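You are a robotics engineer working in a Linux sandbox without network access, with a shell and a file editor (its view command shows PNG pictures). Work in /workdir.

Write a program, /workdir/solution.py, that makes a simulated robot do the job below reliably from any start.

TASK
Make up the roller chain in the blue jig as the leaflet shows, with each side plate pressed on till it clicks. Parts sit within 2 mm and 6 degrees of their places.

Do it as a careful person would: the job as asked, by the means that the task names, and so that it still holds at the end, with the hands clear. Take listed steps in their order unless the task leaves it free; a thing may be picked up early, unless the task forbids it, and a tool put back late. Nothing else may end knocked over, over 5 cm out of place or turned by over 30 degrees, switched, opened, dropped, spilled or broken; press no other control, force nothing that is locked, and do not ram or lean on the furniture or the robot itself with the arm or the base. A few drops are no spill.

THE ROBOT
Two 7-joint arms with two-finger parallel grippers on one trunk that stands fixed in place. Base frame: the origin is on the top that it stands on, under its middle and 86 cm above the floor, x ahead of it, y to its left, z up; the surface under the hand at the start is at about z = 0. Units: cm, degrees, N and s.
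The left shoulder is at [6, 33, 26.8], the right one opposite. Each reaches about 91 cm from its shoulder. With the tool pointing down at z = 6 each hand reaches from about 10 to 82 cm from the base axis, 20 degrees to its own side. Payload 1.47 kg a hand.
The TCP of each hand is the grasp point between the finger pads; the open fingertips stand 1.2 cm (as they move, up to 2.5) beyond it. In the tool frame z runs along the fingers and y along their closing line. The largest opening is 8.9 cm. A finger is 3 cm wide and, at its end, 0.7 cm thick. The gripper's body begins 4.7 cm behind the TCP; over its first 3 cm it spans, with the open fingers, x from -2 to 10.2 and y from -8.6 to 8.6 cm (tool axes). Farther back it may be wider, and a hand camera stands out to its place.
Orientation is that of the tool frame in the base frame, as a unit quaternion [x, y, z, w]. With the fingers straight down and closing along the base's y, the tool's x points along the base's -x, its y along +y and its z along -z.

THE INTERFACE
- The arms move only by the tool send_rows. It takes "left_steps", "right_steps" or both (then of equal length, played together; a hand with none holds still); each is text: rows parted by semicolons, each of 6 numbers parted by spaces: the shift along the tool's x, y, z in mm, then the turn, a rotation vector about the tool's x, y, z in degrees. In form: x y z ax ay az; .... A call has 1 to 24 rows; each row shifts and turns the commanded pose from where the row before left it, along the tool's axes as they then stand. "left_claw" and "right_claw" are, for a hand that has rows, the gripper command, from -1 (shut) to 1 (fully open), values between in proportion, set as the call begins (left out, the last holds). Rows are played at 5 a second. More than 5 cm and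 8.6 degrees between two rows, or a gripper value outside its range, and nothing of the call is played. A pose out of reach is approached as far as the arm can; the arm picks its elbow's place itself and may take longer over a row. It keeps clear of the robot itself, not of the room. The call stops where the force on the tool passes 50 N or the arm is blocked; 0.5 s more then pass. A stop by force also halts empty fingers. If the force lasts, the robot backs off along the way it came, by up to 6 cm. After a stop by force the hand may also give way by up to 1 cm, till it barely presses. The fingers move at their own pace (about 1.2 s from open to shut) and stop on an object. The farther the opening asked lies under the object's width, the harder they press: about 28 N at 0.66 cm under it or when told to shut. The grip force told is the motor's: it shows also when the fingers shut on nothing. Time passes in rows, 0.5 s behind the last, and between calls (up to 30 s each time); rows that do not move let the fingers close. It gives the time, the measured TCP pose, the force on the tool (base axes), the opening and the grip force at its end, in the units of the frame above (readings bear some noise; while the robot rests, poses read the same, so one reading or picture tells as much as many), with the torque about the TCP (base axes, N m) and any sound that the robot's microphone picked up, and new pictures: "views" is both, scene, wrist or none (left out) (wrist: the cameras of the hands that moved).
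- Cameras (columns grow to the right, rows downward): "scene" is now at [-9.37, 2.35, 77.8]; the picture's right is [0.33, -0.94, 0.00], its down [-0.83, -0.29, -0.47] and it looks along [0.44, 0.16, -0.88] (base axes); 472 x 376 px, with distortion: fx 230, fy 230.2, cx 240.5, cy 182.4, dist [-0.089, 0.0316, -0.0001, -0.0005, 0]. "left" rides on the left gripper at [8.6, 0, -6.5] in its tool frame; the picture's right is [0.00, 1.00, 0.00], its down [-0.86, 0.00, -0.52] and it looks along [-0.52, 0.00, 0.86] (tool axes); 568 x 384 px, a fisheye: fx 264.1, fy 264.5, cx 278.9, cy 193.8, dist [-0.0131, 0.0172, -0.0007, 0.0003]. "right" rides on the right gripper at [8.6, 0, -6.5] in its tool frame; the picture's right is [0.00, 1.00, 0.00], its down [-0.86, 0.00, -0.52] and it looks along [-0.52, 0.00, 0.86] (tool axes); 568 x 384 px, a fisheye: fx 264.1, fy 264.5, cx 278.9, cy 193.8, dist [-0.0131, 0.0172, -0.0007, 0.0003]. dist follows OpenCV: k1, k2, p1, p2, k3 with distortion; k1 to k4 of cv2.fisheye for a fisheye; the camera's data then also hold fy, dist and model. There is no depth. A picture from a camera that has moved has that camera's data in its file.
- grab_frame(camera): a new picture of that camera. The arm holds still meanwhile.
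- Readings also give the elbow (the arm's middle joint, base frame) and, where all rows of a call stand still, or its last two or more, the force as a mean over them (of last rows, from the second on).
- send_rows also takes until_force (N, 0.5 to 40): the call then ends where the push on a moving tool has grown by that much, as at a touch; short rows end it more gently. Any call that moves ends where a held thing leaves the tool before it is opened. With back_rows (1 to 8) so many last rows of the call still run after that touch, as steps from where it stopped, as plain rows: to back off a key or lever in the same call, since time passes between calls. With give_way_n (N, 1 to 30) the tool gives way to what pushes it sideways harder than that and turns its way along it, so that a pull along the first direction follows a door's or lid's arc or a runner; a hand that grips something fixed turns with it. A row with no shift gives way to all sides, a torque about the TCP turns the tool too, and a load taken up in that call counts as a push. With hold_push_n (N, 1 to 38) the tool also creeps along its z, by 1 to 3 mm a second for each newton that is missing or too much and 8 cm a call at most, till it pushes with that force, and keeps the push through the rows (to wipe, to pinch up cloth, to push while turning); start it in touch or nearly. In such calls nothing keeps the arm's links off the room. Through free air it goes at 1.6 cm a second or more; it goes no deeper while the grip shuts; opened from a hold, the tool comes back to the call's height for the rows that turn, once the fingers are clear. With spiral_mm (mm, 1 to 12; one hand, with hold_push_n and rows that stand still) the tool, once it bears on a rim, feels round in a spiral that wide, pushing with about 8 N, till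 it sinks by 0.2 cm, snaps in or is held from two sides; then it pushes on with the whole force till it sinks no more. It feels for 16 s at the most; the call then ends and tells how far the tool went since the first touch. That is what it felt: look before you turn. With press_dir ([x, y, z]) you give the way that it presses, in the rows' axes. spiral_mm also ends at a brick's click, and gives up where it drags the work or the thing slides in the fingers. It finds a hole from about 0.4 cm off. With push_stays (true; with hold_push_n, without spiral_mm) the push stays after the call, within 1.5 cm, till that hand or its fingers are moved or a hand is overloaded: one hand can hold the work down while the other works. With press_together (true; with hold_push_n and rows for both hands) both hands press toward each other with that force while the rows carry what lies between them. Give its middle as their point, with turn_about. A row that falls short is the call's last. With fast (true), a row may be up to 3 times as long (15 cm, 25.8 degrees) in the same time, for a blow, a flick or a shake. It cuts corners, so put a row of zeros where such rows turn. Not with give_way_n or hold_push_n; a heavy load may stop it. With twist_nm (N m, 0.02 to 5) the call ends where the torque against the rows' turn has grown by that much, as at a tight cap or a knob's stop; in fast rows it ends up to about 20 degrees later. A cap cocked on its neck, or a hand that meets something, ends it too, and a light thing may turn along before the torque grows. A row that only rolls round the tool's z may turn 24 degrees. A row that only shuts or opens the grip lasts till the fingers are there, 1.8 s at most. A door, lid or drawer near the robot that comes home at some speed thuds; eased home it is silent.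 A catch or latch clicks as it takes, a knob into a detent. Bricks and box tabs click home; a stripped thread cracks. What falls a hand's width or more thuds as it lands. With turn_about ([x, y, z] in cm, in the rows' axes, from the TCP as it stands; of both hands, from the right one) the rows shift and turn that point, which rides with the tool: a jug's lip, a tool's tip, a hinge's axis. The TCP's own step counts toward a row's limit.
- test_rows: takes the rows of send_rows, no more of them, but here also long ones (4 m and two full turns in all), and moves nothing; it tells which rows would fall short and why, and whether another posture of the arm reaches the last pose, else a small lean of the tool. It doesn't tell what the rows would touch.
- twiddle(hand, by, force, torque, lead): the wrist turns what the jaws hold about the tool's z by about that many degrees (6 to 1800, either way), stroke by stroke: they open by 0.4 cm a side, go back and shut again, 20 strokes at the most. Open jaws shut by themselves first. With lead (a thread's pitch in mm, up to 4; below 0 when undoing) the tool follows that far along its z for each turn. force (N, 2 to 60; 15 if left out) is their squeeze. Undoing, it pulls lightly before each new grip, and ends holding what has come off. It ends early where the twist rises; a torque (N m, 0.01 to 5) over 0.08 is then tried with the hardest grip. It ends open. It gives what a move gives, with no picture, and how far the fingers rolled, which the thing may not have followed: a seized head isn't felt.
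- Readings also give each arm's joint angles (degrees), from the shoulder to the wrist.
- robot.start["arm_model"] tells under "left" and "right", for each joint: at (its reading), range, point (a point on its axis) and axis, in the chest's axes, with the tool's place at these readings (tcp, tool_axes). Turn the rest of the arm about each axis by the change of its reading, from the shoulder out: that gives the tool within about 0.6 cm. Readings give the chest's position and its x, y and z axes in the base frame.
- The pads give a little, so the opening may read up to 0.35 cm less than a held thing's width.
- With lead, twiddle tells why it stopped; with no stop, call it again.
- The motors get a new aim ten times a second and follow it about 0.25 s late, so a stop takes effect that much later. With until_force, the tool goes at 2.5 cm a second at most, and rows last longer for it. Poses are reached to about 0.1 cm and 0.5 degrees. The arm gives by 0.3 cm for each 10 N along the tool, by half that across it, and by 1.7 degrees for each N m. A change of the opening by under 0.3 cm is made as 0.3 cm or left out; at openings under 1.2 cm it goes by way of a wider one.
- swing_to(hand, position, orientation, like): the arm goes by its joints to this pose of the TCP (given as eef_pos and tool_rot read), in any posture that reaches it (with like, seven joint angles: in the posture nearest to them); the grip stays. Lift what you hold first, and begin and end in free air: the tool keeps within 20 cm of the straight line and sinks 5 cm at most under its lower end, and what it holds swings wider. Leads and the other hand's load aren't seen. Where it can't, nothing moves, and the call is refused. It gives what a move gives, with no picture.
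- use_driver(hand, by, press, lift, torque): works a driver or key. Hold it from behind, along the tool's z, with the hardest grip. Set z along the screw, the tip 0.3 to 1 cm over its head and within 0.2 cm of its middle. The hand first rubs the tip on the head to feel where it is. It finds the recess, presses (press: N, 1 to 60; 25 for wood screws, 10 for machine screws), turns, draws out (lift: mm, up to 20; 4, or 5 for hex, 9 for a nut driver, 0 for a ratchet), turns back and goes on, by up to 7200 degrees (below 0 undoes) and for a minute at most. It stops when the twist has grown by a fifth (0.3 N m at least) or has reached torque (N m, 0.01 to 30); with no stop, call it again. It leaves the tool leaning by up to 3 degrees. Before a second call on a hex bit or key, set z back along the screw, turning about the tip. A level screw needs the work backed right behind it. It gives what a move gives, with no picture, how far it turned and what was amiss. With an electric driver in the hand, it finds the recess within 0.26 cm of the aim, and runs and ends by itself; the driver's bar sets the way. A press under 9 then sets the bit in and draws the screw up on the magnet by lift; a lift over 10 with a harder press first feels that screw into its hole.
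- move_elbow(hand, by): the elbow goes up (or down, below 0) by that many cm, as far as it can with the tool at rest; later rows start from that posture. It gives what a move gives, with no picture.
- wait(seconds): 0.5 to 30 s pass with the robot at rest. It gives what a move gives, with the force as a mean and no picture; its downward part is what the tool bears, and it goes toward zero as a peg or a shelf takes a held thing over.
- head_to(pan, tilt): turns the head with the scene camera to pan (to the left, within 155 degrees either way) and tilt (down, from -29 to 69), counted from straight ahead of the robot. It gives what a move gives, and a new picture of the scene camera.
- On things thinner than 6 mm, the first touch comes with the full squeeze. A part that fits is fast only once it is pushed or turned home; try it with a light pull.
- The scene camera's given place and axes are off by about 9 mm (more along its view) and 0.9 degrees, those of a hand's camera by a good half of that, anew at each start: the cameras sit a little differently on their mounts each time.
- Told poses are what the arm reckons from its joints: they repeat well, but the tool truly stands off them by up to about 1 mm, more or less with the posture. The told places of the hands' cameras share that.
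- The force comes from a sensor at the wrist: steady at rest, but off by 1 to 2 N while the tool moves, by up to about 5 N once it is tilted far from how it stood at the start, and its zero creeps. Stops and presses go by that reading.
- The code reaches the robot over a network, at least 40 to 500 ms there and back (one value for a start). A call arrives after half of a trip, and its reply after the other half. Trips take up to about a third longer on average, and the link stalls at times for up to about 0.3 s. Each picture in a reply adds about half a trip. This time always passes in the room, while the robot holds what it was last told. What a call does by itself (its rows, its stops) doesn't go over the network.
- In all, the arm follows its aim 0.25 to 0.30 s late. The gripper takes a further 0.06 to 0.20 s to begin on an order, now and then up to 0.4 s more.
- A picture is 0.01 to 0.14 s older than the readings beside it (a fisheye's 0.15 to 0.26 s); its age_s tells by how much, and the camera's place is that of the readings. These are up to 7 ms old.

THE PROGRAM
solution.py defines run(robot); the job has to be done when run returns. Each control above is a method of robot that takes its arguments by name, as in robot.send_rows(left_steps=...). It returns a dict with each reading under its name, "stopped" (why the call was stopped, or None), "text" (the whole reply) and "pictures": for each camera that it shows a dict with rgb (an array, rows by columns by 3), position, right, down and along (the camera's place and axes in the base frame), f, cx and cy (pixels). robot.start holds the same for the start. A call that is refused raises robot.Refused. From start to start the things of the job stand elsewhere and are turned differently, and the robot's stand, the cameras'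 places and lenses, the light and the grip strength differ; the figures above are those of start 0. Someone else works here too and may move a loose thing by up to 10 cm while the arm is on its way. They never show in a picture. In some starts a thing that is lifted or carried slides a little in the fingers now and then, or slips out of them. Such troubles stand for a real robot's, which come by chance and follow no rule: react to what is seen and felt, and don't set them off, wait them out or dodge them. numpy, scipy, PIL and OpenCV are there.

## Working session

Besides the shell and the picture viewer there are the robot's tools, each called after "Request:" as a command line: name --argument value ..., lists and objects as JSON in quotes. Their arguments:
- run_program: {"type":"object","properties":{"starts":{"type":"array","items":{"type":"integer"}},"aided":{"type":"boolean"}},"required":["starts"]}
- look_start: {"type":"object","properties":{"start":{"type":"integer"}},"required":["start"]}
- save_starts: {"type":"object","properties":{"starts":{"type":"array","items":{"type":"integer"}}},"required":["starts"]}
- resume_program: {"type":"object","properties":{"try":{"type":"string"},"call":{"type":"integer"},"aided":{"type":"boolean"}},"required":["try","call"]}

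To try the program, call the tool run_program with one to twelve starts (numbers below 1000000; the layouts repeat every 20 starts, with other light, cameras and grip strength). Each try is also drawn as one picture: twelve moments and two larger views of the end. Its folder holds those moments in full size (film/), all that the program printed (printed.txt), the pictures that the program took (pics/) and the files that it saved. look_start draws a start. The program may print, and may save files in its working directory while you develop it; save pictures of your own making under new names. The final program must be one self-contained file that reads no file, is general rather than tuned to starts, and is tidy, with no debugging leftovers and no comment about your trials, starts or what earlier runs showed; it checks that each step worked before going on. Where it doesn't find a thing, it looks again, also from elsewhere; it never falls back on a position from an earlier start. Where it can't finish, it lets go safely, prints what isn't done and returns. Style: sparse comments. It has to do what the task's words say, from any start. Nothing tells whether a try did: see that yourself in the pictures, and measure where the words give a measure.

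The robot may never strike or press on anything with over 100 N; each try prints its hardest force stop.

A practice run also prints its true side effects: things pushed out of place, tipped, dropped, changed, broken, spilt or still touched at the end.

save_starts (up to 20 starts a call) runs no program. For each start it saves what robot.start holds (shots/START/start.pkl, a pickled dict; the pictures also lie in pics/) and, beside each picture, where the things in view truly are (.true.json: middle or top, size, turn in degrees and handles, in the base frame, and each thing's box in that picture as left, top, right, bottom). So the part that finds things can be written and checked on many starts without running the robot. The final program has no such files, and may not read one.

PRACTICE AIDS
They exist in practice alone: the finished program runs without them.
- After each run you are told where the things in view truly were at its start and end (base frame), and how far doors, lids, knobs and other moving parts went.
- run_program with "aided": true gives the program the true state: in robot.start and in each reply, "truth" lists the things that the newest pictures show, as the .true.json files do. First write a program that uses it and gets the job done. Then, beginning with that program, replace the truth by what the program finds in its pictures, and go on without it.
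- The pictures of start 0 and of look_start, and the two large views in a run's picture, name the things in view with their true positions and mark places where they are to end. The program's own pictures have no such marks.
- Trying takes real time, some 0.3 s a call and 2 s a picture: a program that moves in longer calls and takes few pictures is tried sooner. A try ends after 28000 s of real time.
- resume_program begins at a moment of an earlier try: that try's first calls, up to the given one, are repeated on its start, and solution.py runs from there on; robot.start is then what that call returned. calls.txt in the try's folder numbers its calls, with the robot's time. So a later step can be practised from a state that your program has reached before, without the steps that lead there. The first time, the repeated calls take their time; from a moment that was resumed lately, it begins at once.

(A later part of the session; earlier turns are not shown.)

Request:
run_program --starts '[100,101,102,103,104,105,106,107,108,109,110,111]'

```text
start 100: the program ran to its end; ended at 771 s after 559 calls; force stops 0; side effects: none; picture: runs/015_start100/film.png
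truly, at the start (base frame, cm): pin link middle [35.8, 41.0, 4.9], turned -86.0 degrees; pin link middle [28.8, 42.2, 4.9], turned -96.0 degrees; pin link middle [21.8, 41.0, 4.9], turned -87.0 degrees; roller link middle [38.3, 1.0, 4.4], turned -93.0 degrees; roller link middle [32.3, -1.0, 4.4], turned -85.0 degrees; roller link middle [26.3, 1.0, 4.4], turned -88.0 degrees; roller link middle [20.3, -1.0, 4.4], turned -95.0 degrees; side plate middle [20.8, 29.5, 4.2], turned -90.0 degrees; side plate middle [20.8, 21.0, 4.2], turned -90.0 degrees; side plate middle [20.8, 12.5, 4.2], turned -90.0 degrees; wing nut middle [53.4, 32.0, 38.1], turned 102.0 degrees; bottom third sixteen-drawer parts cabinet drawer middle [56.3, 40.2, 38.9], slid to 0.0 (shut 0.0, open 12.5); bottom second sixteen-drawer parts cabinet drawer middle [56.3, 49.9, 38.9], slid to 0.0 (shut 0.0, open 12.5); bottom right sixteen-drawer parts cabinet drawer middle [56.3, 30.5, 38.9], slid to 0.0 (shut 0.0, open 12.5); bottom left sixteen-drawer parts cabinet drawer middle [56.3, 59.6, 38.9], slid to 0.0 (shut 0.0, open 12.5); chain leaflet middle [53.0, 18.0, 13.0], turned -90.0 degrees
truly, at the end (base frame, cm): pin link middle [31.3, 15.9, 6.1], turned -92.0 degrees; pin link middle [31.3, 21.0, 6.1], turned -91.0 degrees; pin link middle [31.3, 26.1, 6.1], turned 89.0 degrees; roller link middle [31.3, 13.4, 5.9], turned -91.0 degrees; roller link middle [31.3, 18.4, 5.9], turned -88.0 degrees; roller link middle [31.3, 23.5, 5.9], turned -91.0 degrees; roller link middle [31.3, 28.6, 5.9], turned -88.0 degrees; side plate middle [31.3, 26.0, 7.2], turned -91.0 degrees; side plate middle [31.3, 21.0, 7.2], turned -91.0 degrees; side plate middle [31.3, 15.9, 7.2], turned -92.0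 degrees; chain jig middle [31.3, 21.0, 4.8], turned -90.0 degrees; chain parts board middle [29.3, 21.0, 2.0], turned -90.0 degrees; chain leaflet middle [53.0, 18.0, 13.0], turned -90.0 degrees; plywood sample middle [25.0, 61.0, 0.6], turned 90.0 degrees; paint can lid middle [53.0, 60.0, 9.8], turned -90.0 degrees; wing nut middle [53.4, 32.0, 38.1], turned 102.0 degrees
truly, parts that move: bottom third sixteen-drawer parts cabinet drawer slides from 0 (shut) to 125 (open) mm: 0 at the start, 0 to 0 on the way, 0 at the end; bottom second sixteen-drawer parts cabinet drawer slides from 0 (shut) to 125 (open) mm: 0 at the start, 0 to 0 on the way, 0 at the end; bottom right sixteen-drawer parts cabinet drawer slides from 0 (shut) to 125 (open) mm: 0 at the start, 0 to 0 on the way, 0 at the end; bottom left sixteen-drawer parts cabinet drawer slides from 0 (shut) to 125 (open) mm: 0 at the start, 0 to 0 on the way, 0 at the end; nail slides from 0 (shut) to 36 (open) mm: 0 at the start, 0 to 0 on the way, 0 at the end; drill chuck turns from 0 (shut) to 360 (open) degrees: 0 at the start, 0 to 0 on the way, 0 at the end

start 101: the program ran to its end; ended at 562 s after 382 calls; force stops 0; side effects: none; picture: runs/015_start101/film.png
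truly, at the start (base frame, cm): pin link middle [40.8, 41.0, 4.9], turned -86.0 degrees; pin link middle [33.8, 42.2, 4.9], turned -96.0 degrees; pin link middle [26.8, 41.0, 4.9], turned -87.0 degrees; roller link middle [43.3, 1.0, 4.4], turned -93.0 degrees; roller link middle [37.3, -1.0, 4.4], turned -85.0 degrees; roller link middle [31.3, 1.0, 4.4], turned -88.0 degrees; roller link middle [25.3, -1.0, 4.4], turned -95.0 degrees; side plate middle [25.8, 29.5, 4.2], turned -90.0 degrees; side plate middle [25.8, 21.0, 4.2], turned -90.0 degrees; side plate middle [25.8, 12.5, 4.2], turned -90.0 degrees; nut middle [58.4, 61.2, 37.6], turned 102.0 degrees; nut middle [58.4, 41.8, 37.6], turned 102.0 degrees; bottom second sixteen-drawer parts cabinet drawer middle [61.3, 49.9, 38.9], slid to 0.0 (shut 0.0, open 12.5); nut middle [61.6, 58.1, 37.6], turned 70.0 degrees; bottom left sixteen-drawer parts cabinet drawer middle [61.3, 59.6, 38.9], slid to 0.0 (shut 0.0, open 12.5); bottom third sixteen-drawer parts cabinet drawer middle [61.3, 40.2, 38.9], slid to 0.0 (shut 0.0, open 12.5)
truly, at the end (base frame, cm): pin link middle [36.3, 15.9, 6.1], turned -91.0 degrees; pin link middle [36.3, 21.0, 6.1], turned -91.0 degrees; pin link middle [36.3, 26.0, 6.1], turned -90.0 degrees; roller link middle [36.3, 23.5, 5.9], turned -89.0 degrees; roller link middle [36.3, 18.5, 5.9], turned -89.0 degrees; roller link middle [36.3, 13.4, 5.9], turned -90.0 degrees; roller link middle [36.3, 28.6, 5.9], turned -90.0 degrees; side plate middle [36.3, 26.0, 7.2], turned -90.0 degrees; side plate middle [36.3, 21.0, 7.2], turned -91.0 degrees; side plate middle [36.3, 15.9, 7.2], turned -91.0 degrees; chain jig middle [36.3, 20.9, 4.8], turned -90.0 degrees; chain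 parts board middle [34.3, 21.0, 2.0], turned -90.0 degrees; chain leaflet middle [58.0, 18.0, 13.0], turned -90.0 degrees; corded drill middle [39.1, -50.1, 3.1], turned 180.0 degrees; burred steel strip middle [41.0, -25.0, 0.3], turned 86.0 degrees; drill trigger middle [37.0, -48.4, 2.3], slid to -0.0 (shut 0.0, open 0.8)
truly, parts that move: bottom second sixteen-drawer parts cabinet drawer slides from 0 (shut) to 125 (open) mm: 0 at the start, 0 to 0 on the way, 0 at the end; bottom left sixteen-drawer parts cabinet drawer slides from 0 (shut) to 125 (open) mm: 0 at the start, 0 to 0 on the way, 0 at the end; bottom third sixteen-drawer parts cabinet drawer slides from 0 (shut) to 125 (open) mm: 0 at the start, 0 to 0 on the way, 0 at the end; bottom right sixteen-drawer parts cabinet drawer slides from 0 (shut) to 125 (open) mm: 0 at the start, 0 to 0 on the way, 0 at the end; drill chuck turns from 0 (shut) to 360 (open) degrees: 0 at the start, 0 to 0 on the way, 0 at the end; nail slides from 0 (shut) to 36 (open) mm: 0 at the start, 0 to 0 on the way, 0 at the end; drill trigger slides from 0 (shut) to 8 (open) mm: -0 at the start, -0 to -0 on the way, -0 at the end

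start 102: the program ran to its end; ended at 1114 s after 729 calls; force stops 0; side effects: none; picture: runs/015_start102/film.png
truly, at the start (base frame, cm): pin link middle [40.8, 41.0, 4.9], turned -86.0 degrees; pin link middle [33.8, 42.2, 4.9], turned -96.0 degrees; pin link middle [26.8, 41.0, 4.9], turned -87.0 degrees; roller link middle [43.3, 1.0, 4.4], turned -93.0 degrees; roller link middle [37.3, -1.0, 4.4], turned -85.0 degrees; roller link middle [31.3, 1.0, 4.4], turned -88.0 degrees; roller link middle [25.3, -1.0, 4.4], turned -95.0 degrees; side plate middle [25.8, 29.5, 4.2], turned -90.0 degrees; side plate middle [25.8, 21.0, 4.2], turned -90.0 degrees; side plate middle [25.8, 12.5, 4.2], turned -90.0 degrees; bottom second sixteen-drawer parts cabinet drawer middle [61.3, 49.9, 38.9], slid to 0.0 (shut 0.0, open 12.5); bottom third sixteen-drawer parts cabinet drawer middle [61.3, 40.2, 38.9], slid to 0.0 (shut 0.0, open 12.5); wing nut middle [58.4, 32.0, 38.1], turned 102.0 degrees; bottom right sixteen-drawer parts cabinet drawer middle [61.3, 30.5, 38.9], slid to 0.0 (shut 0.0, open 12.5); paint can lid middle [58.0, 60.0, 9.8], turned -90.0 degrees; chain leaflet middle [58.0, 18.0, 13.0], turned -90.0 degrees
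truly, at the end (base frame, cm): pin link middle [36.3, 15.9, 6.1], turned -90.0 degrees; pin link middle [36.3, 21.0, 6.1], turned -91.0 degrees; pin link middle [36.3, 26.0, 6.1], turned -91.0 degrees; roller link middle [36.3, 23.5, 5.9], turned -90.0 degrees; roller link middle [36.3, 18.5, 5.9], turned -90.0 degrees; roller link middle [36.3, 13.4, 5.9], turned -90.0 degrees; roller link middle [36.3, 28.6, 5.9], turned -89.0 degrees; side plate middle [36.3, 26.0, 7.2], turned -91.0 degrees; side plate middle [36.3, 21.0, 7.2], turned -91.0 degrees; side plate middle [36.3, 15.9, 7.2], turned -90.0 degrees; chain jig middle [36.3, 20.9, 4.8], turned -90.0 degrees; chain parts board middle [34.3, 21.0, 2.0], turned -90.0 degrees; chain leaflet middle [58.0, 18.0, 13.0], turned -90.0 degrees; plywood sample middle [30.0, 61.0, 0.6], turned 90.0 degrees; wing nut middle [58.4, 32.0, 38.1], turned 102.0 degrees; bottom right sixteen-drawer parts cabinet drawer middle [61.3, 30.5, 38.9], slid to 0.0 (shut 0.0, open 12.5)
truly, parts that move: bottom second sixteen-drawer parts cabinet drawer slides from 0 (shut) to 125 (open) mm: 0 at the start, 0 to 0 on the way, 0 at the end; bottom third sixteen-drawer parts cabinet drawer slides from 0 (shut) to 125 (open) mm: 0 at the start, 0 to 0 on the way, 0 at the end; bottom right sixteen-drawer parts cabinet drawer slides from 0 (shut) to 125 (open) mm: 0 at the start, 0 to 0 on the way, 0 at the end; drill chuck turns from 0 (shut) to 360 (open) degrees: 0 at the start, 0 to 0 on the way, 0 at the end; nail slides from 0 (shut) to 36 (open) mm: 0 at the start, 0 to 0 on the way, 0 at the end

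start 103: the program ran to its end; ended at 567 s after 409 calls; force stops 0; side effects: none; picture: runs/015_start103/film.png
truly, at the start (base frame, cm): pin link middle [40.8, 51.0, 4.9], turned -86.0 degrees; pin link middle [33.8, 52.2, 4.9], turned -96.0 degrees; pin link middle [26.8, 51.0, 4.9], turned -87.0 degrees; roller link middle [43.3, 11.0, 4.4], turned -93.0 degrees; roller link middle [37.3, 9.0, 4.4], turned -85.0 degrees; roller link middle [31.3, 11.0, 4.4], turned -88.0 degrees; roller link middle [25.3, 9.0, 4.4], turned -95.0 degrees; side plate middle [25.8, 39.5, 4.2], turned -90.0 degrees; side plate middle [25.8, 31.0, 4.2], turned -90.0 degrees; side plate middle [25.8, 22.5, 4.2], turned -90.0 degrees; bottom third sixteen-drawer parts cabinet drawer middle [61.3, 50.2, 38.9], slid to 0.0 (shut 0.0, open 12.5); bottom right sixteen-drawer parts cabinet drawer middle [61.3, 40.5, 38.9], slid to 0.0 (shut 0.0, open 12.5); bottom second sixteen-drawer parts cabinet drawer middle [61.3, 59.9, 38.9], slid to 0.0 (shut 0.0, open 12.5); nail middle [56.0, -15.0, 8.1], slid to 0.0 (shut 0.0, open 3.6); block with a started nail middle [56.0, -15.0, 3.2], turned 83.0 degrees; burred steel strip middle [41.0, -15.0, 0.3], turned 86.0 degrees
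truly, at the end (base frame, cm): pin link middle [36.3, 31.0, 6.1], turned -91.0 degrees; pin link middle [36.2, 26.0, 6.1], turned -91.0 degrees; pin link middle [36.3, 36.1, 6.1], turned -91.0 degrees; roller link middle [36.2, 23.5, 5.9], turned -89.0 degrees; roller link middle [36.3, 28.5, 5.9], turned -91.0 degrees; roller link middle [36.3, 33.6, 5.9], turned -89.0 degrees; roller link middle [36.3, 38.7, 5.9], turned -88.0 degrees; side plate middle [36.3, 31.0, 7.2], turned -91.0 degrees; side plate middle [36.3, 36.1, 7.2], turned -91.0 degrees; side plate middle [36.2, 26.0, 7.2], turned -91.0 degrees; chain jig middle [36.2, 31.1, 4.8], turned -90.0 degrees; chain parts board middle [34.3, 31.0, 2.0], turned -90.0 degrees; corded drill middle [39.1, -40.1, 3.1], turned -180.0 degrees; chain leaflet middle [58.0, 28.0, 13.0], turned -90.0 degrees; drill trigger middle [37.1, -38.4, 2.3], slid to -0.0 (shut 0.0, open 0.8); drill chuck middle [50.6, -33.5, 3.1], turned to 0.0 degrees (shut 0.0, open 360.0)
truly, parts that move: bottom third sixteen-drawer parts cabinet drawer slides from 0 (shut) to 125 (open) mm: 0 at the start, 0 to 0 on the way, 0 at the end; bottom right sixteen-drawer parts cabinet drawer slides from 0 (shut) to 125 (open) mm: 0 at the start, 0 to 0 on the way, 0 at the end; bottom second sixteen-drawer parts cabinet drawer slides from 0 (shut) to 125 (open) mm: 0 at the start, 0 to 0 on the way, 0 at the end; nail slides from 0 (shut) to 36 (open) mm: 0 at the start, 0 to 0 on the way, 0 at the end; drill trigger slides from 0 (shut) to 8 (open) mm: -0 at the start, -0 to -0 on the way, -0 at the end; drill chuck turns from 0 (shut) to 360 (open) degrees: 0 at the start, 0 to 0 on the way, 0 at the end

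start 104: the program ran to its end; ended at 533 s after 421 calls; force stops 0; side effects: none; picture: runs/015_start104/film.png
truly, at the start (base frame, cm): pin link middle [40.8, 41.0, 4.9], turned -86.0 degrees; pin link middle [33.8, 42.2, 4.9], turned -96.0 degrees; pin link middle [26.8, 41.0, 4.9], turned -87.0 degrees; roller link middle [43.3, 1.0, 4.4], turned -93.0 degrees; roller link middle [37.3, -1.0, 4.4], turned -85.0 degrees; roller link middle [31.3, 1.0, 4.4], turned -88.0 degrees; roller link middle [25.3, -1.0, 4.4], turned -95.0 degrees; side plate middle [25.8, 29.5, 4.2], turned -90.0 degrees; side plate middle [25.8, 21.0, 4.2], turned -90.0 degrees; side plate middle [25.8, 12.5, 4.2], turned -90.0 degrees; nut middle [58.4, 41.8, 37.6], turned 102.0 degrees; bottom second sixteen-drawer parts cabinet drawer middle [61.3, 49.9, 38.9], slid to 0.0 (shut 0.0, open 12.5); bottom left sixteen-drawer parts cabinet drawer middle [61.3, 59.6, 38.9], slid to 0.0 (shut 0.0, open 12.5); bottom third sixteen-drawer parts cabinet drawer middle [61.3, 40.2, 38.9], slid to 0.0 (shut 0.0, open 12.5); wing nut middle [58.4, 32.0, 38.1], turned 102.0 degrees; paint can lid middle [58.0, 60.0, 9.8], turned -90.0 degrees
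truly, at the end (base frame, cm): pin link middle [36.3, 15.8, 6.1], turned -91.0 degrees; pin link middle [36.4, 20.9, 6.1], turned -91.0 degrees; pin link middle [36.3, 26.0, 6.1], turned -90.0 degrees; roller link middle [36.3, 23.5, 5.9], turned -89.0 degrees; roller link middle [36.3, 13.3, 5.9], turned -90.0 degrees; roller link middle [36.3, 18.4, 5.9], turned -90.0 degrees; roller link middle [36.3, 28.6, 5.9], turned -91.0 degrees; side plate middle [36.3, 26.0, 7.2], turned -90.0 degrees; side plate middle [36.4, 20.9, 7.2], turned -91.0 degrees; side plate middle [36.3, 15.8, 7.2], turned -91.0 degrees; chain jig middle [36.3, 21.0, 4.8], turned -90.0 degrees; chain parts board middle [34.3, 21.0, 2.0], turned -90.0 degrees; chain leaflet middle [58.0, 18.0, 13.0], turned -90.0 degrees; plywood sample middle [30.0, 61.0, 0.6], turned 90.0 degrees; wing nut middle [58.4, 32.0, 38.1], turned 102.0 degrees; bottom right sixteen-drawer parts cabinet drawer middle [61.3, 30.5, 38.9], slid to 0.0 (shut 0.0, open 12.5)
truly, parts that move: bottom second sixteen-drawer parts cabinet drawer slides from 0 (shut) to 125 (open) mm: 0 at the start, 0 to 0 on the way, 0 at the end; bottom left sixteen-drawer parts cabinet drawer slides from 0 (shut) to 125 (open) mm: 0 at the start, 0 to 0 on the way, 0 at the end; bottom third sixteen-drawer parts cabinet drawer slides from 0 (shut) to 125 (open) mm: 0 at the start, 0 to 0 on the way, 0 at the end; drill trigger slides from 0 (shut) to 8 (open) mm: -0 at the start, -0 to -0 on the way, -0 at the end; drill chuck turns from 0 (shut) to 360 (open) degrees: 0 at the start, 0 to 0 on the way, 0 at the end; bottom right sixteen-drawer parts cabinet drawer slides from 0 (shut) to 125 (open) mm: 0 at the start, 0 to 0 on the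 way, 0 at the end

start 105: the program ran to its end; ended at 684 s after 426 calls; force stops 0; side effects: none; picture: runs/015_start105/film.png
truly, at the start (base frame, cm): pin link middle [40.8, 41.0, 4.9], turned -86.0 degrees; pin link middle [33.8, 42.2, 4.9], turned -96.0 degrees; pin link middle [26.8, 41.0, 4.9], turned -87.0 degrees; roller link middle [43.3, 1.0, 4.4], turned -93.0 degrees; roller link middle [37.3, -1.0, 4.4], turned -85.0 degrees; roller link middle [31.3, 1.0, 4.4], turned -88.0 degrees; roller link middle [25.3, -1.0, 4.4], turned -95.0 degrees; side plate middle [25.8, 29.5, 4.2], turned -90.0 degrees; side plate middle [25.8, 21.0, 4.2], turned -90.0 degrees; side plate middle [25.8, 12.5, 4.2], turned -90.0 degrees; bottom second sixteen-drawer parts cabinet drawer middle [61.3, 49.9, 38.9], slid to 0.0 (shut 0.0, open 12.5); bottom third sixteen-drawer parts cabinet drawer middle [61.3, 40.2, 38.9], slid to 0.0 (shut 0.0, open 12.5); wing nut middle [58.4, 32.1, 38.1], turned 102.0 degrees; bottom right sixteen-drawer parts cabinet drawer middle [61.3, 30.5, 38.9], slid to 0.0 (shut 0.0, open 12.5); paint can lid middle [58.0, 60.0, 9.8], turned -90.0 degrees; blue paint can middle [58.0, 60.0, 4.9], turned -90.0 degrees
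truly, at the end (base frame, cm): pin link middle [36.4, 15.8, 6.1], turned -91.0 degrees; pin link middle [36.4, 20.9, 6.1], turned -91.0 degrees; pin link middle [36.3, 26.0, 6.1], turned -90.0 degrees; roller link middle [36.4, 23.5, 5.9], turned -88.0 degrees; roller link middle [36.3, 13.3, 5.9], turned -91.0 degrees; roller link middle [36.4, 18.4, 5.9], turned -90.0 degrees; roller link middle [36.3, 28.6, 5.9], turned -91.0 degrees; side plate middle [36.3, 26.0, 7.2], turned -91.0 degrees; side plate middle [36.4, 20.9, 7.2], turned -91.0 degrees; side plate middle [36.4, 15.8, 7.2], turned -91.0 degrees; chain jig middle [36.3, 21.0, 4.8], turned -90.0 degrees; chain parts board middle [34.3, 21.0, 2.0], turned -90.0 degrees; chain leaflet middle [58.0, 18.0, 13.0], turned -90.0 degrees; plywood sample middle [30.0, 61.0, 0.6], turned 90.0 degrees; wing nut middle [58.4, 32.1, 38.1], turned 102.0 degrees; bottom right sixteen-drawer parts cabinet drawer middle [61.3, 30.5, 38.9], slid to 0.0 (shut 0.0, open 12.5)
truly, parts that move: bottom second sixteen-drawer parts cabinet drawer slides from 0 (shut) to 125 (open) mm: 0 at the start, 0 to 0 on the way, 0 at the end; bottom third sixteen-drawer parts cabinet drawer slides from 0 (shut) to 125 (open) mm: 0 at the start, 0 to 0 on the way, 0 at the end; bottom right sixteen-drawer parts cabinet drawer slides from 0 (shut) to 125 (open) mm: 0 at the start, 0 to 0 on the way, 0 at the end; drill chuck turns from 0 (shut) to 360 (open) degrees: 0 at the start, 0 to 0 on the way, 0 at the end; nail slides from 0 (shut) to 36 (open) mm: 0 at the start, 0 to 0 on the way, 0 at the end

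start 106: the program ran to its end; ended at 675 s after 453 calls; force stops 0; side effects: none; picture: runs/015_start106/film.png
truly, at the start (base frame, cm): pin link middle [40.8, 41.0, 4.9], turned -86.0 degrees; pin link middle [33.8, 42.2, 4.9], turned -96.0 degrees; pin link middle [26.8, 41.0, 4.9], turned -87.0 degrees; roller link middle [43.3, 1.0, 4.4], turned -93.0 degrees; roller link middle [37.3, -1.0, 4.4], turned -85.0 degrees; roller link middle [31.3, 1.0, 4.4], turned -88.0 degrees; roller link middle [25.3, -1.0, 4.4], turned -95.0 degrees; side plate middle [25.8, 29.5, 4.2], turned -90.0 degrees; side plate middle [25.8, 21.0, 4.2], turned -90.0 degrees; side plate middle [25.8, 12.5, 4.2], turned -90.0 degrees; bottom second sixteen-drawer parts cabinet drawer middle [61.3, 49.9, 38.9], slid to 0.0 (shut 0.0, open 12.5); bottom left sixteen-drawer parts cabinet drawer middle [61.3, 59.6, 38.9], slid to 0.0 (shut 0.0, open 12.5); bottom third sixteen-drawer parts cabinet drawer middle [61.3, 40.2, 38.9], slid to 0.0 (shut 0.0, open 12.5); wing nut middle [58.4, 32.0, 38.1], turned 102.0 degrees; chain leaflet middle [58.0, 18.0, 13.0], turned -90.0 degrees; bottom right sixteen-drawer parts cabinet drawer middle [61.3, 30.5, 38.9], slid to 0.0 (shut 0.0, open 12.5)
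truly, at the end (base frame, cm): pin link middle [36.5, 15.8, 6.1], turned -91.0 degrees; pin link middle [36.4, 26.0, 6.1], turned 89.0 degrees; pin link middle [36.4, 20.9, 6.1], turned -91.0 degrees; roller link middle [36.4, 23.4, 5.9], turned -90.0 degrees; roller link middle [36.4, 18.4, 5.9], turned -89.0 degrees; roller link middle [36.4, 13.3, 5.9], turned -91.0 degrees; roller link middle [36.4, 28.5, 5.9], turned -88.0 degrees; side plate middle [36.5, 25.9, 7.2], turned -91.0 degrees; side plate middle [36.4, 20.9, 7.2], turned -91.0 degrees; side plate middle [36.5, 15.8, 7.2], turned -91.0 degrees; chain jig middle [36.4, 20.9, 4.8], turned -90.0 degrees; chain parts board middle [34.3, 21.0, 2.0], turned -90.0 degrees; chain leaflet middle [58.0, 18.0, 13.0], turned -90.0 degrees; corded drill middle [39.1, -50.1, 3.1], turned 180.0 degrees; burred steel strip middle [41.0, -25.0, 0.3], turned 86.0 degrees; drill trigger middle [37.1, -48.4, 2.3], slid to -0.0 (shut 0.0, open 0.8)
truly, parts that move: bottom second sixteen-drawer parts cabinet drawer slides from 0 (shut) to 125 (open) mm: 0 at the start, 0 to 0 on the way, 0 at the end; bottom left sixteen-drawer parts cabinet drawer slides from 0 (shut) to 125 (open) mm: 0 at the start, 0 to 0 on the way, 0 at the end; bottom third sixteen-drawer parts cabinet drawer slides from 0 (shut) to 125 (open) mm: 0 at the start, 0 to 0 on the way, 0 at the end; bottom right sixteen-drawer parts cabinet drawer slides from 0 (shut) to 125 (open) mm: 0 at the start, 0 to 0 on the way, 0 at the end; drill trigger slides from 0 (shut) to 8 (open) mm: -0 at the start, -0 to -0 on the way, -0 at the end; nail slides from 0 (shut) to 36 (open) mm: 0 at the start, 0 to 0 on the way, 0 at the end; drill chuck turns from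 0 (shut) to 360 (open) degrees: 0 at the start, 0 to 0 on the way, 0 at the end

start 107: the program ran to its end; ended at 460 s after 380 calls; force stops 0; side effects: none; picture: runs/015_start107/film.png
truly, at the start (base frame, cm): pin link middle [40.8, 41.0, 4.9], turned -86.0 degrees; pin link middle [33.8, 42.2, 4.9], turned -96.0 degrees; pin link middle [26.8, 41.0, 4.9], turned -87.0 degrees; roller link middle [43.3, 1.0, 4.4], turned -93.0 degrees; roller link middle [37.3, -1.0, 4.4], turned -85.0 degrees; roller link middle [31.3, 1.0, 4.4], turned -88.0 degrees; roller link middle [25.3, -1.0, 4.4], turned -95.0 degrees; side plate middle [25.8, 29.5, 4.2], turned -90.0 degrees; side plate middle [25.8, 21.0, 4.2], turned -90.0 degrees; side plate middle [25.8, 12.5, 4.2], turned -90.0 degrees; bottom second sixteen-drawer parts cabinet drawer middle [61.3, 49.9, 38.9], slid to 0.0 (shut 0.0, open 12.5); wing nut middle [58.4, 32.0, 38.1], turned 102.0 degrees; bottom third sixteen-drawer parts cabinet drawer middle [61.3, 40.2, 38.9], slid to 0.0 (shut 0.0, open 12.5); bottom left sixteen-drawer parts cabinet drawer middle [61.3, 59.6, 38.9], slid to 0.0 (shut 0.0, open 12.5); bottom right sixteen-drawer parts cabinet drawer middle [61.3, 30.5, 38.9], slid to 0.0 (shut 0.0, open 12.5); wing nut middle [61.6, 29.0, 38.1], turned 70.0 degrees
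truly, at the end (base frame, cm): pin link middle [36.3, 15.8, 6.1], turned -91.0 degrees; pin link middle [36.4, 20.9, 6.1], turned -92.0 degrees; pin link middle [36.4, 26.0, 6.1], turned -92.0 degrees; roller link middle [36.4, 23.5, 5.9], turned -88.0 degrees; roller link middle [36.3, 18.4, 5.9], turned -91.0 degrees; roller link middle [36.3, 13.3, 5.9], turned -89.0 degrees; roller link middle [36.4, 28.6, 5.9], turned -88.0 degrees; side plate middle [36.4, 26.0, 7.2], turned -92.0 degrees; side plate middle [36.4, 20.9, 7.2], turned -92.0 degrees; side plate middle [36.3, 15.8, 7.2], turned -91.0 degrees; chain jig middle [36.3, 20.9, 4.8], turned -90.0 degrees; chain parts board middle [34.3, 21.0, 2.0], turned -90.0 degrees; chain leaflet middle [58.0, 18.0, 13.0], turned -90.0 degrees; corded drill middle [39.1, -50.1, 3.1], turned 180.0 degrees; burred steel strip middle [41.0, -25.0, 0.3], turned 86.0 degrees; drill trigger middle [37.1, -48.4, 2.3], slid to -0.0 (shut 0.0, open 0.8)
truly, parts that move: bottom second sixteen-drawer parts cabinet drawer slides from 0 (shut) to 125 (open) mm: 0 at the start, 0 to 0 on the way, 0 at the end; bottom third sixteen-drawer parts cabinet drawer slides from 0 (shut) to 125 (open) mm: 0 at the start, 0 to 0 on the way, 0 at the end; bottom left sixteen-drawer parts cabinet drawer slides from 0 (shut) to 125 (open) mm: 0 at the start, 0 to 0 on the way, 0 at the end; bottom right sixteen-drawer parts cabinet drawer slides from 0 (shut) to 125 (open) mm: 0 at the start, 0 to 0 on the way, 0 at the end; drill trigger slides from 0 (shut) to 8 (open) mm: -0 at the start, -0 to -0 on the way, -0 at the end; nail slides from 0 (shut) to 36 (open) mm: 0 at the start, 0 to 0 on the way, 0 at the end; drill chuck turns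 from 0 (shut) to 360 (open) degrees: 0 at the start, 0 to 0 on the way, 0 at the end

start 108: the program ran to its end; ended at 634 s after 496 calls; force stops 0; side effects: none; picture: runs/015_start108/film.png
truly, at the start (base frame, cm): pin link middle [35.8, 46.0, 4.9], turned -86.0 degrees; pin link middle [28.8, 47.2, 4.9], turned -96.0 degrees; pin link middle [21.8, 46.0, 4.9], turned -87.0 degrees; roller link middle [38.3, 6.0, 4.4], turned -93.0 degrees; roller link middle [32.3, 4.0, 4.4], turned -85.0 degrees; roller link middle [26.3, 6.0, 4.4], turned -88.0 degrees; roller link middle [20.3, 4.0, 4.4], turned -95.0 degrees; side plate middle [20.8, 34.5, 4.2], turned -90.0 degrees; side plate middle [20.8, 26.0, 4.2], turned -90.0 degrees; side plate middle [20.8, 17.5, 4.2], turned -90.0 degrees; chain leaflet middle [53.0, 23.0, 13.0], turned -90.0 degrees; bottom right sixteen-drawer parts cabinet drawer middle [56.3, 35.5, 38.9], slid to 0.0 (shut 0.0, open 12.5); wing nut middle [53.4, 37.1, 38.1], turned 102.0 degrees; nail middle [51.0, -20.0, 8.1], slid to 0.0 (shut 0.0, open 3.6); chain jig middle [31.3, 26.0, 4.8], turned -90.0 degrees; plywood sample middle [25.0, 66.0, 0.6], turned 90.0 degrees
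truly, at the end (base frame, cm): pin link middle [31.3, 20.9, 6.1], turned -91.0 degrees; pin link middle [31.4, 26.0, 6.1], turned -90.0 degrees; pin link middle [31.3, 31.0, 6.1], turned -90.0 degrees; roller link middle [31.3, 18.4, 5.9], turned 91.0 degrees; roller link middle [31.3, 23.5, 5.9], turned -90.0 degrees; roller link middle [31.3, 28.5, 5.9], turned -89.0 degrees; roller link middle [31.3, 33.6, 5.9], turned -90.0 degrees; side plate middle [31.3, 31.0, 7.2], turned -90.0 degrees; side plate middle [31.4, 26.0, 7.2], turned -90.0 degrees; side plate middle [31.3, 20.9, 7.2], turned -91.0 degrees; chain jig middle [31.3, 26.0, 4.8], turned -90.0 degrees; chain parts board middle [29.3, 26.0, 2.0], turned -90.0 degrees; chain leaflet middle [53.0, 23.0, 13.0], turned -90.0 degrees; plywood sample middle [25.0, 66.0, 0.6], turned 90.0 degrees; bottom second sixteen-drawer parts cabinet drawer middle [56.3, 54.9, 38.9], slid to 0.0 (shut 0.0, open 12.5); wing nut middle [53.4, 37.1, 38.1], turned 102.0 degrees
truly, parts that move: bottom right sixteen-drawer parts cabinet drawer slides from 0 (shut) to 125 (open) mm: 0 at the start, 0 to 0 on the way, 0 at the end; nail slides from 0 (shut) to 36 (open) mm: 0 at the start, 0 to 0 on the way, 0 at the end; drill trigger slides from 0 (shut) to 8 (open) mm: -0 at the start, -0 to -0 on the way, -0 at the end; drill chuck turns from 0 (shut) to 360 (open) degrees: 0 at the start, 0 to 0 on the way, 0 at the end; bottom second sixteen-drawer parts cabinet drawer slides from 0 (shut) to 125 (open) mm: 0 at the start, 0 to 0 on the way, 0 at the end

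start 109: the program ran to its end; ended at 869 s after 573 calls; force stops 0; side effects: none; picture: runs/015_start109/film.png
truly, at the start (base frame, cm): pin link middle [40.8, 41.0, 4.9], turned -86.0 degrees; pin link middle [33.8, 42.2, 4.9], turned -96.0 degrees; pin link middle [26.8, 41.0, 4.9], turned -87.0 degrees; roller link middle [43.3, 1.0, 4.4], turned -93.0 degrees; roller link middle [37.3, -1.0, 4.4], turned -85.0 degrees; roller link middle [31.3, 1.0, 4.4], turned -88.0 degrees; roller link middle [25.3, -1.0, 4.4], turned -95.0 degrees; side plate middle [25.8, 29.5, 4.2], turned -90.0 degrees; side plate middle [25.8, 21.0, 4.2], turned -90.0 degrees; side plate middle [25.8, 12.5, 4.2], turned -90.0 degrees; nut middle [58.4, 41.8, 37.6], turned 102.0 degrees; bottom second sixteen-drawer parts cabinet drawer middle [61.3, 49.9, 38.9], slid to 0.0 (shut 0.0, open 12.5); bottom left sixteen-drawer parts cabinet drawer middle [61.3, 59.6, 38.9], slid to 0.0 (shut 0.0, open 12.5); bottom third sixteen-drawer parts cabinet drawer middle [61.3, 40.2, 38.9], slid to 0.0 (shut 0.0, open 12.5); wing nut middle [58.4, 32.1, 38.1], turned 102.0 degrees; bottom right sixteen-drawer parts cabinet drawer middle [61.3, 30.5, 38.9], slid to 0.0 (shut 0.0, open 12.5)
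truly, at the end (base frame, cm): pin link middle [36.3, 20.9, 6.1], turned -91.0 degrees; pin link middle [36.4, 15.9, 6.1], turned -91.0 degrees; pin link middle [36.3, 26.0, 6.1], turned -91.0 degrees; roller link middle [36.3, 23.5, 5.9], turned -89.0 degrees; roller link middle [36.3, 18.4, 5.9], turned -88.0 degrees; roller link middle [36.3, 13.4, 5.9], turned -90.0 degrees; roller link middle [36.3, 28.6, 5.9], turned -91.0 degrees; side plate middle [36.3, 26.0, 7.2], turned -91.0 degrees; side plate middle [36.3, 20.9, 7.2], turned -91.0 degrees; side plate middle [36.4, 15.9, 7.2], turned -91.0 degrees; chain jig middle [36.3, 21.0, 4.8], turned -90.0 degrees; chain parts board middle [34.3, 21.0, 2.0], turned -90.0 degrees; chain leaflet middle [58.0, 18.0, 13.0], turned -90.0 degrees; plywood sample middle [30.0, 61.0, 0.6], turned 90.0 degrees; wing nut middle [58.4, 32.1, 38.1], turned 102.0 degrees; wing nut middle [61.6, 29.0, 38.1], turned 70.0 degrees
truly, parts that move: bottom second sixteen-drawer parts cabinet drawer slides from 0 (shut) to 125 (open) mm: 0 at the start, 0 to 0 on the way, 0 at the end; bottom left sixteen-drawer parts cabinet drawer slides from 0 (shut) to 125 (open) mm: 0 at the start, 0 to 0 on the way, 0 at the end; bottom third sixteen-drawer parts cabinet drawer slides from 0 (shut) to 125 (open) mm: 0 at the start, 0 to 0 on the way, 0 at the end; bottom right sixteen-drawer parts cabinet drawer slides from 0 (shut) to 125 (open) mm: 0 at the start, 0 to 0 on the way, 0 at the end; drill trigger slides from 0 (shut) to 8 (open) mm: -0 at the start, -0 to -0 on the way, -0 at the end; drill chuck turns from 0 (shut) to 360 (open) degrees: 0 at the start, 0 to 0 on the way, 0 at the end

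start 110: the program ran to its end; ended at 464 s after 379 calls; force stops 0; side effects: none; picture: runs/015_start110/film.png
truly, at the start (base frame, cm): pin link middle [40.8, 41.0, 4.9], turned -86.0 degrees; pin link middle [33.8, 42.2, 4.9], turned -96.0 degrees; pin link middle [26.8, 41.0, 4.9], turned -87.0 degrees; roller link middle [43.3, 1.0, 4.4], turned -93.0 degrees; roller link middle [37.3, -1.0, 4.4], turned -85.0 degrees; roller link middle [31.3, 1.0, 4.4], turned -88.0 degrees; roller link middle [25.3, -1.0, 4.4], turned -95.0 degrees; side plate middle [25.8, 29.5, 4.2], turned -90.0 degrees; side plate middle [25.8, 21.0, 4.2], turned -90.0 degrees; side plate middle [25.8, 12.5, 4.2], turned -90.0 degrees; nut middle [58.4, 41.8, 37.6], turned 102.0 degrees; bottom second sixteen-drawer parts cabinet drawer middle [61.3, 49.9, 38.9], slid to 0.0 (shut 0.0, open 12.5); bottom third sixteen-drawer parts cabinet drawer middle [61.3, 40.2, 38.9], slid to 0.0 (shut 0.0, open 12.5); nut middle [61.6, 38.7, 37.6], turned 70.0 degrees; nut middle [61.6, 58.1, 37.6], turned 70.0 degrees; wing nut middle [58.4, 32.0, 38.1], turned 102.0 degrees
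truly, at the end (base frame, cm): pin link middle [36.4, 15.9, 6.1], turned -92.0 degrees; pin link middle [36.3, 20.9, 6.1], turned -92.0 degrees; pin link middle [36.3, 26.0, 6.1], turned -90.0 degrees; roller link middle [36.3, 23.5, 5.9], turned -89.0 degrees; roller link middle [36.4, 18.4, 5.9], turned -88.0 degrees; roller link middle [36.4, 13.4, 5.9], turned -90.0 degrees; roller link middle [36.3, 28.6, 5.9], turned -90.0 degrees; side plate middle [36.3, 26.0, 7.2], turned -90.0 degrees; side plate middle [36.3, 20.9, 7.2], turned -92.0 degrees; side plate middle [36.4, 15.9, 7.2], turned -91.0 degrees; chain jig middle [36.3, 20.9, 4.8], turned -90.0 degrees; chain parts board middle [34.3, 21.0, 2.0], turned -90.0 degrees; chain leaflet middle [58.0, 18.0, 13.0], turned -90.0 degrees; corded drill middle [39.1, -50.1, 3.1], turned 180.0 degrees; burred steel strip middle [41.0, -25.0, 0.3], turned 86.0 degrees; drill trigger middle [37.0, -48.4, 2.3], slid to -0.0 (shut 0.0, open 0.8)
truly, parts that move: bottom second sixteen-drawer parts cabinet drawer slides from 0 (shut) to 125 (open) mm: 0 at the start, 0 to 0 on the way, 0 at the end; bottom third sixteen-drawer parts cabinet drawer slides from 0 (shut) to 125 (open) mm: 0 at the start, 0 to 0 on the way, 0 at the end; bottom right sixteen-drawer parts cabinet drawer slides from 0 (shut) to 125 (open) mm: 0 at the start, 0 to 0 on the way, 0 at the end; drill chuck turns from 0 (shut) to 360 (open) degrees: 0 at the start, 0 to 0 on the way, 0 at the end; nail slides from 0 (shut) to 36 (open) mm: 0 at the start, 0 to 0 on the way, 0 at the end; drill trigger slides from 0 (shut) to 8 (open) mm: -0 at the start, -0 to -0 on the way, -0 at the end

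start 111: the program ran to its end; ended at 719 s after 516 calls; force stops 0; side effects: none; picture: runs/015_start111/film.png
truly, at the start (base frame, cm): pin link middle [40.8, 41.0, 4.9], turned -86.0 degrees; pin link middle [33.8, 42.2, 4.9], turned -96.0 degrees; pin link middle [26.8, 41.0, 4.9], turned -87.0 degrees; roller link middle [43.3, 1.0, 4.4], turned -93.0 degrees; roller link middle [37.3, -1.0, 4.4], turned -85.0 degrees; roller link middle [31.3, 1.0, 4.4], turned -88.0 degrees; roller link middle [25.3, -1.0, 4.4], turned -95.0 degrees; side plate middle [25.8, 29.5, 4.2], turned -90.0 degrees; side plate middle [25.8, 21.0, 4.2], turned -90.0 degrees; side plate middle [25.8, 12.5, 4.2], turned -90.0 degrees; bottom second sixteen-drawer parts cabinet drawer middle [61.3, 49.9, 38.9], slid to 0.0 (shut 0.0, open 12.5); bottom left sixteen-drawer parts cabinet drawer middle [61.3, 59.6, 38.9], slid to 0.0 (shut 0.0, open 12.5); bottom third sixteen-drawer parts cabinet drawer middle [61.3, 40.2, 38.9], slid to 0.0 (shut 0.0, open 12.5); bottom right sixteen-drawer parts cabinet drawer middle [61.3, 30.5, 38.9], slid to 0.0 (shut 0.0, open 12.5); chain jig middle [36.3, 21.0, 4.8], turned -90.0 degrees; chain leaflet middle [58.0, 18.0, 13.0], turned -90.0 degrees
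truly, at the end (base frame, cm): pin link middle [36.3, 15.9, 6.1], turned -91.0 degrees; pin link middle [36.3, 20.9, 6.1], turned -90.0 degrees; pin link middle [36.3, 26.0, 6.1], turned -90.0 degrees; roller link middle [36.3, 18.4, 5.9], turned -90.0 degrees; roller link middle [36.3, 28.6, 5.9], turned 90.0 degrees; roller link middle [36.3, 13.4, 5.9], turned -89.0 degrees; roller link middle [36.3, 23.5, 5.9], turned -90.0 degrees; side plate middle [36.3, 26.0, 7.2], turned -90.0 degrees; side plate middle [36.3, 20.9, 7.2], turned -90.0 degrees; side plate middle [36.3, 15.9, 7.2], turned -91.0 degrees; chain jig middle [36.3, 21.0, 4.8], turned -90.0 degrees; chain parts board middle [34.3, 21.0, 2.0], turned -90.0 degrees; chain leaflet middle [58.0, 18.0, 13.0], turned -90.0 degrees; corded drill middle [39.1, -50.1, 3.1], turned -180.0 degrees; drill trigger middle [37.1, -48.4, 2.3], slid to -0.0 (shut 0.0, open 0.8); burred steel strip middle [41.0, -25.0, 0.3], turned 86.0 degrees
truly, parts that move: bottom second sixteen-drawer parts cabinet drawer slides from 0 (shut) to 125 (open) mm: 0 at the start, 0 to 0 on the way, 0 at the end; bottom left sixteen-drawer parts cabinet drawer slides from 0 (shut) to 125 (open) mm: 0 at the start, 0 to 0 on the way, 0 at the end; bottom third sixteen-drawer parts cabinet drawer slides from 0 (shut) to 125 (open) mm: 0 at the start, 0 to 0 on the way, 0 at the end; bottom right sixteen-drawer parts cabinet drawer slides from 0 (shut) to 125 (open) mm: 0 at the start, 0 to 0 on the way, 0 at the end; drill chuck turns from 0 (shut) to 360 (open) degrees: 0 at the start, 0 to 0 on the way, 0 at the end; nail slides from 0 (shut) to 36 (open) mm: 0 at the start, 0 to 0 on the way, 0 at the end; drill trigger slides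 from 0 (shut) to 8 (open) mm: -0 at the start, -0 to -0 on the way, -0 at the end
```

```bash
cd /workdir; for r in runs/015_*; do echo "== $r printed: $(cat $r/printed.txt | tr '\n' '|' | cut -c1-200)"; grep -c "heard: snap" $r/log.txt; grep -E "DROPPED|SLID|GRAB FAILED|NO ROOM|AWKWARD|NOT SEATED|MISSED|STRUCK|gone|ADOPT" $r/log.txt | cut -c1-30 | sort | uniq -c | tr '\n' ';'; echo; grep -E "^PRESS" $r/log.txt | cut -c1-100; done
```

```text
== runs/015_start100 printed: 
3
      1 AWKWARD;      1 DROPPED;      1 GRAB FAILED [0.03 -0.02 3.59] ;      2 SLID;
PRESS [0.03 -0.02 -0.02] [-1.90 2.60 18.90] True [-0.30 -0.18 1.08]
PRESS [0.09 0.11 0.01] [-0.60 -1.50 22.30] True [-0.13 0.39 1.79]
PRESS [-0.03 -0.01 0.00] [-1.40 -2.90 23.30] True [-0.23 0.50 1.91]
== runs/015_start101 printed: 
3

PRESS [0.05 -0.02 0.01] [-2.50 -0.10 18.50] True [-0.29 -0.12 1.08]
PRESS [0.05 -0.04 0.02] [-2.30 1.30 15.10] True [-0.17 -0.05 0.84]
PRESS [0.02 -0.04 0.02] [-3.20 1.80 24.80] True [-0.40 -0.03 1.32]
== runs/015_start102 printed: 
3
      4 ADOPT? 5.08;      3 DROPPED;      1 SLID;      1 gone;
PRESS [0.04 -0.04 0.15] [-2.30 2.50 15.30] True [-0.18 -0.11 0.84]
PRESS [0.06 0.00 0.16] [-3.50 1.60 25.20] True [-0.39 -0.14 1.32]
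PRESS [0.07 -0.03 -0.15] [-1.00 -2.60 21.20] True [-0.13 0.45 1.79]
== runs/015_start103 printed: 
3
      1 SLID or no aim;      1 gone;
PRESS [0.10 -0.02 0.06] [-0.80 -0.80 14.30] True [-0.13 -0.06 0.84]
PRESS [0.07 0.07 0.02] [-2.30 0.40 17.20] True [-0.28 -0.06 0.96]
PRESS [0.05 0.03 0.01] [-3.60 1.00 17.50] True [-0.25 -0.00 0.96]
== runs/015_start104 printed: 
3

PRESS [0.02 0.02 0.02] [-2.60 1.70 26.20] True [-0.49 -0.29 1.43]
PRESS [0.03 -0.03 0.02] [-4.50 1.90 22.50] True [-0.37 -0.11 1.20]
PRESS [0.02 0.09 0.06] [-1.50 -2.40 31.30] True [-0.37 0.58 2.63]
== runs/015_start105 printed: 
3
      1 SLID;
PRESS [0.06 0.05 0.02] [-1.20 1.00 18.80] True [-0.23 -0.21 1.08]
PRESS [0.04 0.01 0.00] [-2.40 2.10 17.10] True [-0.25 -0.11 0.96]
PRESS [0.03 -0.03 -0.00] [-0.70 -1.20 15.50] True [-0.17 0.32 1.44]
== runs/015_start106 printed: 
3
      1 AWKWARD;
PRESS [-0.00 -0.00 0.06] [-2.50 1.80 23.80] True [-0.40 -0.26 1.32]
PRESS [0.05 0.00 0.05] [-3.30 2.60 21.80] True [-0.33 -0.14 1.20]
PRESS [0.04 0.02 0.06] [-2.90 2.40 19.40] True [-0.34 -0.11 1.08]
== runs/015_start107 printed: 
3

PRESS [0.07 -0.06 -0.00] [-3.60 1.50 25.50] True [-0.33 -0.17 1.32]
PRESS [-0.04 -0.01 0.02] [-2.20 1.00 20.00] True [-0.47 -0.20 1.20]
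PRESS [0.02 0.05 0.01] [-3.60 2.70 27.30] True [-0.59 -0.14 1.44]
== runs/015_start108 printed: 
3
      1 AWKWARD;      1 GRAB FAILED [-0.01 -0.06 -0.00;
PRESS [0.12 -0.07 0.09] [-3.90 0.80 27.10] True [-0.31 -0.14 1.32]
PRESS [-0.04 0.02 0.03] [-0.40 -0.50 28.10] True [-0.41 0.62 2.51]
PRESS [0.08 -0.00 0.02] [-1.40 -3.90 20.90] True [-0.13 0.44 1.79]
== runs/015_start109 printed: 
3
      1 AWKWARD;      2 DROPPED;      1 NO ROOM;      1 SLID;      1 gone;
PRESS [-0.00 -0.05 0.04] [-2.30 0.40 28.80] True [-0.63 -0.24 1.68]
PRESS [0.05 -0.03 0.03] [-2.90 1.10 23.20] True [-0.33 -0.08 1.20]
PRESS [0.08 0.05 0.04] [-1.40 -1.90 19.90] True [-0.15 0.37 1.80]
== runs/015_start110 printed: 
3

PRESS [-0.01 -0.04 0.06] [-2.40 1.70 18.00] True [-0.33 -0.09 1.08]
PRESS [0.07 -0.03 0.11] [-2.60 2.30 14.80] True [-0.19 -0.03 0.84]
PRESS [0.07 -0.00 0.07] [-2.20 0.90 18.20] True [-0.32 -0.04 1.08]
== runs/015_start111 printed: 
3
      1 ADOPT? -2.54;      1 ADOPT? 2.54;      1 ADOPT? 7.62;      3 DROPPED;
PRESS [0.12 -0.03 -0.01] [-2.60 0.70 23.00] True [-0.30 -0.18 1.32]
PRESS [0.07 -0.01 0.05] [-2.70 0.80 14.80] True [-0.19 -0.06 0.84]
PRESS [0.05 -0.03 0.04] [-2.30 2.00 14.90] True [-0.23 -0.03 0.84]
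```

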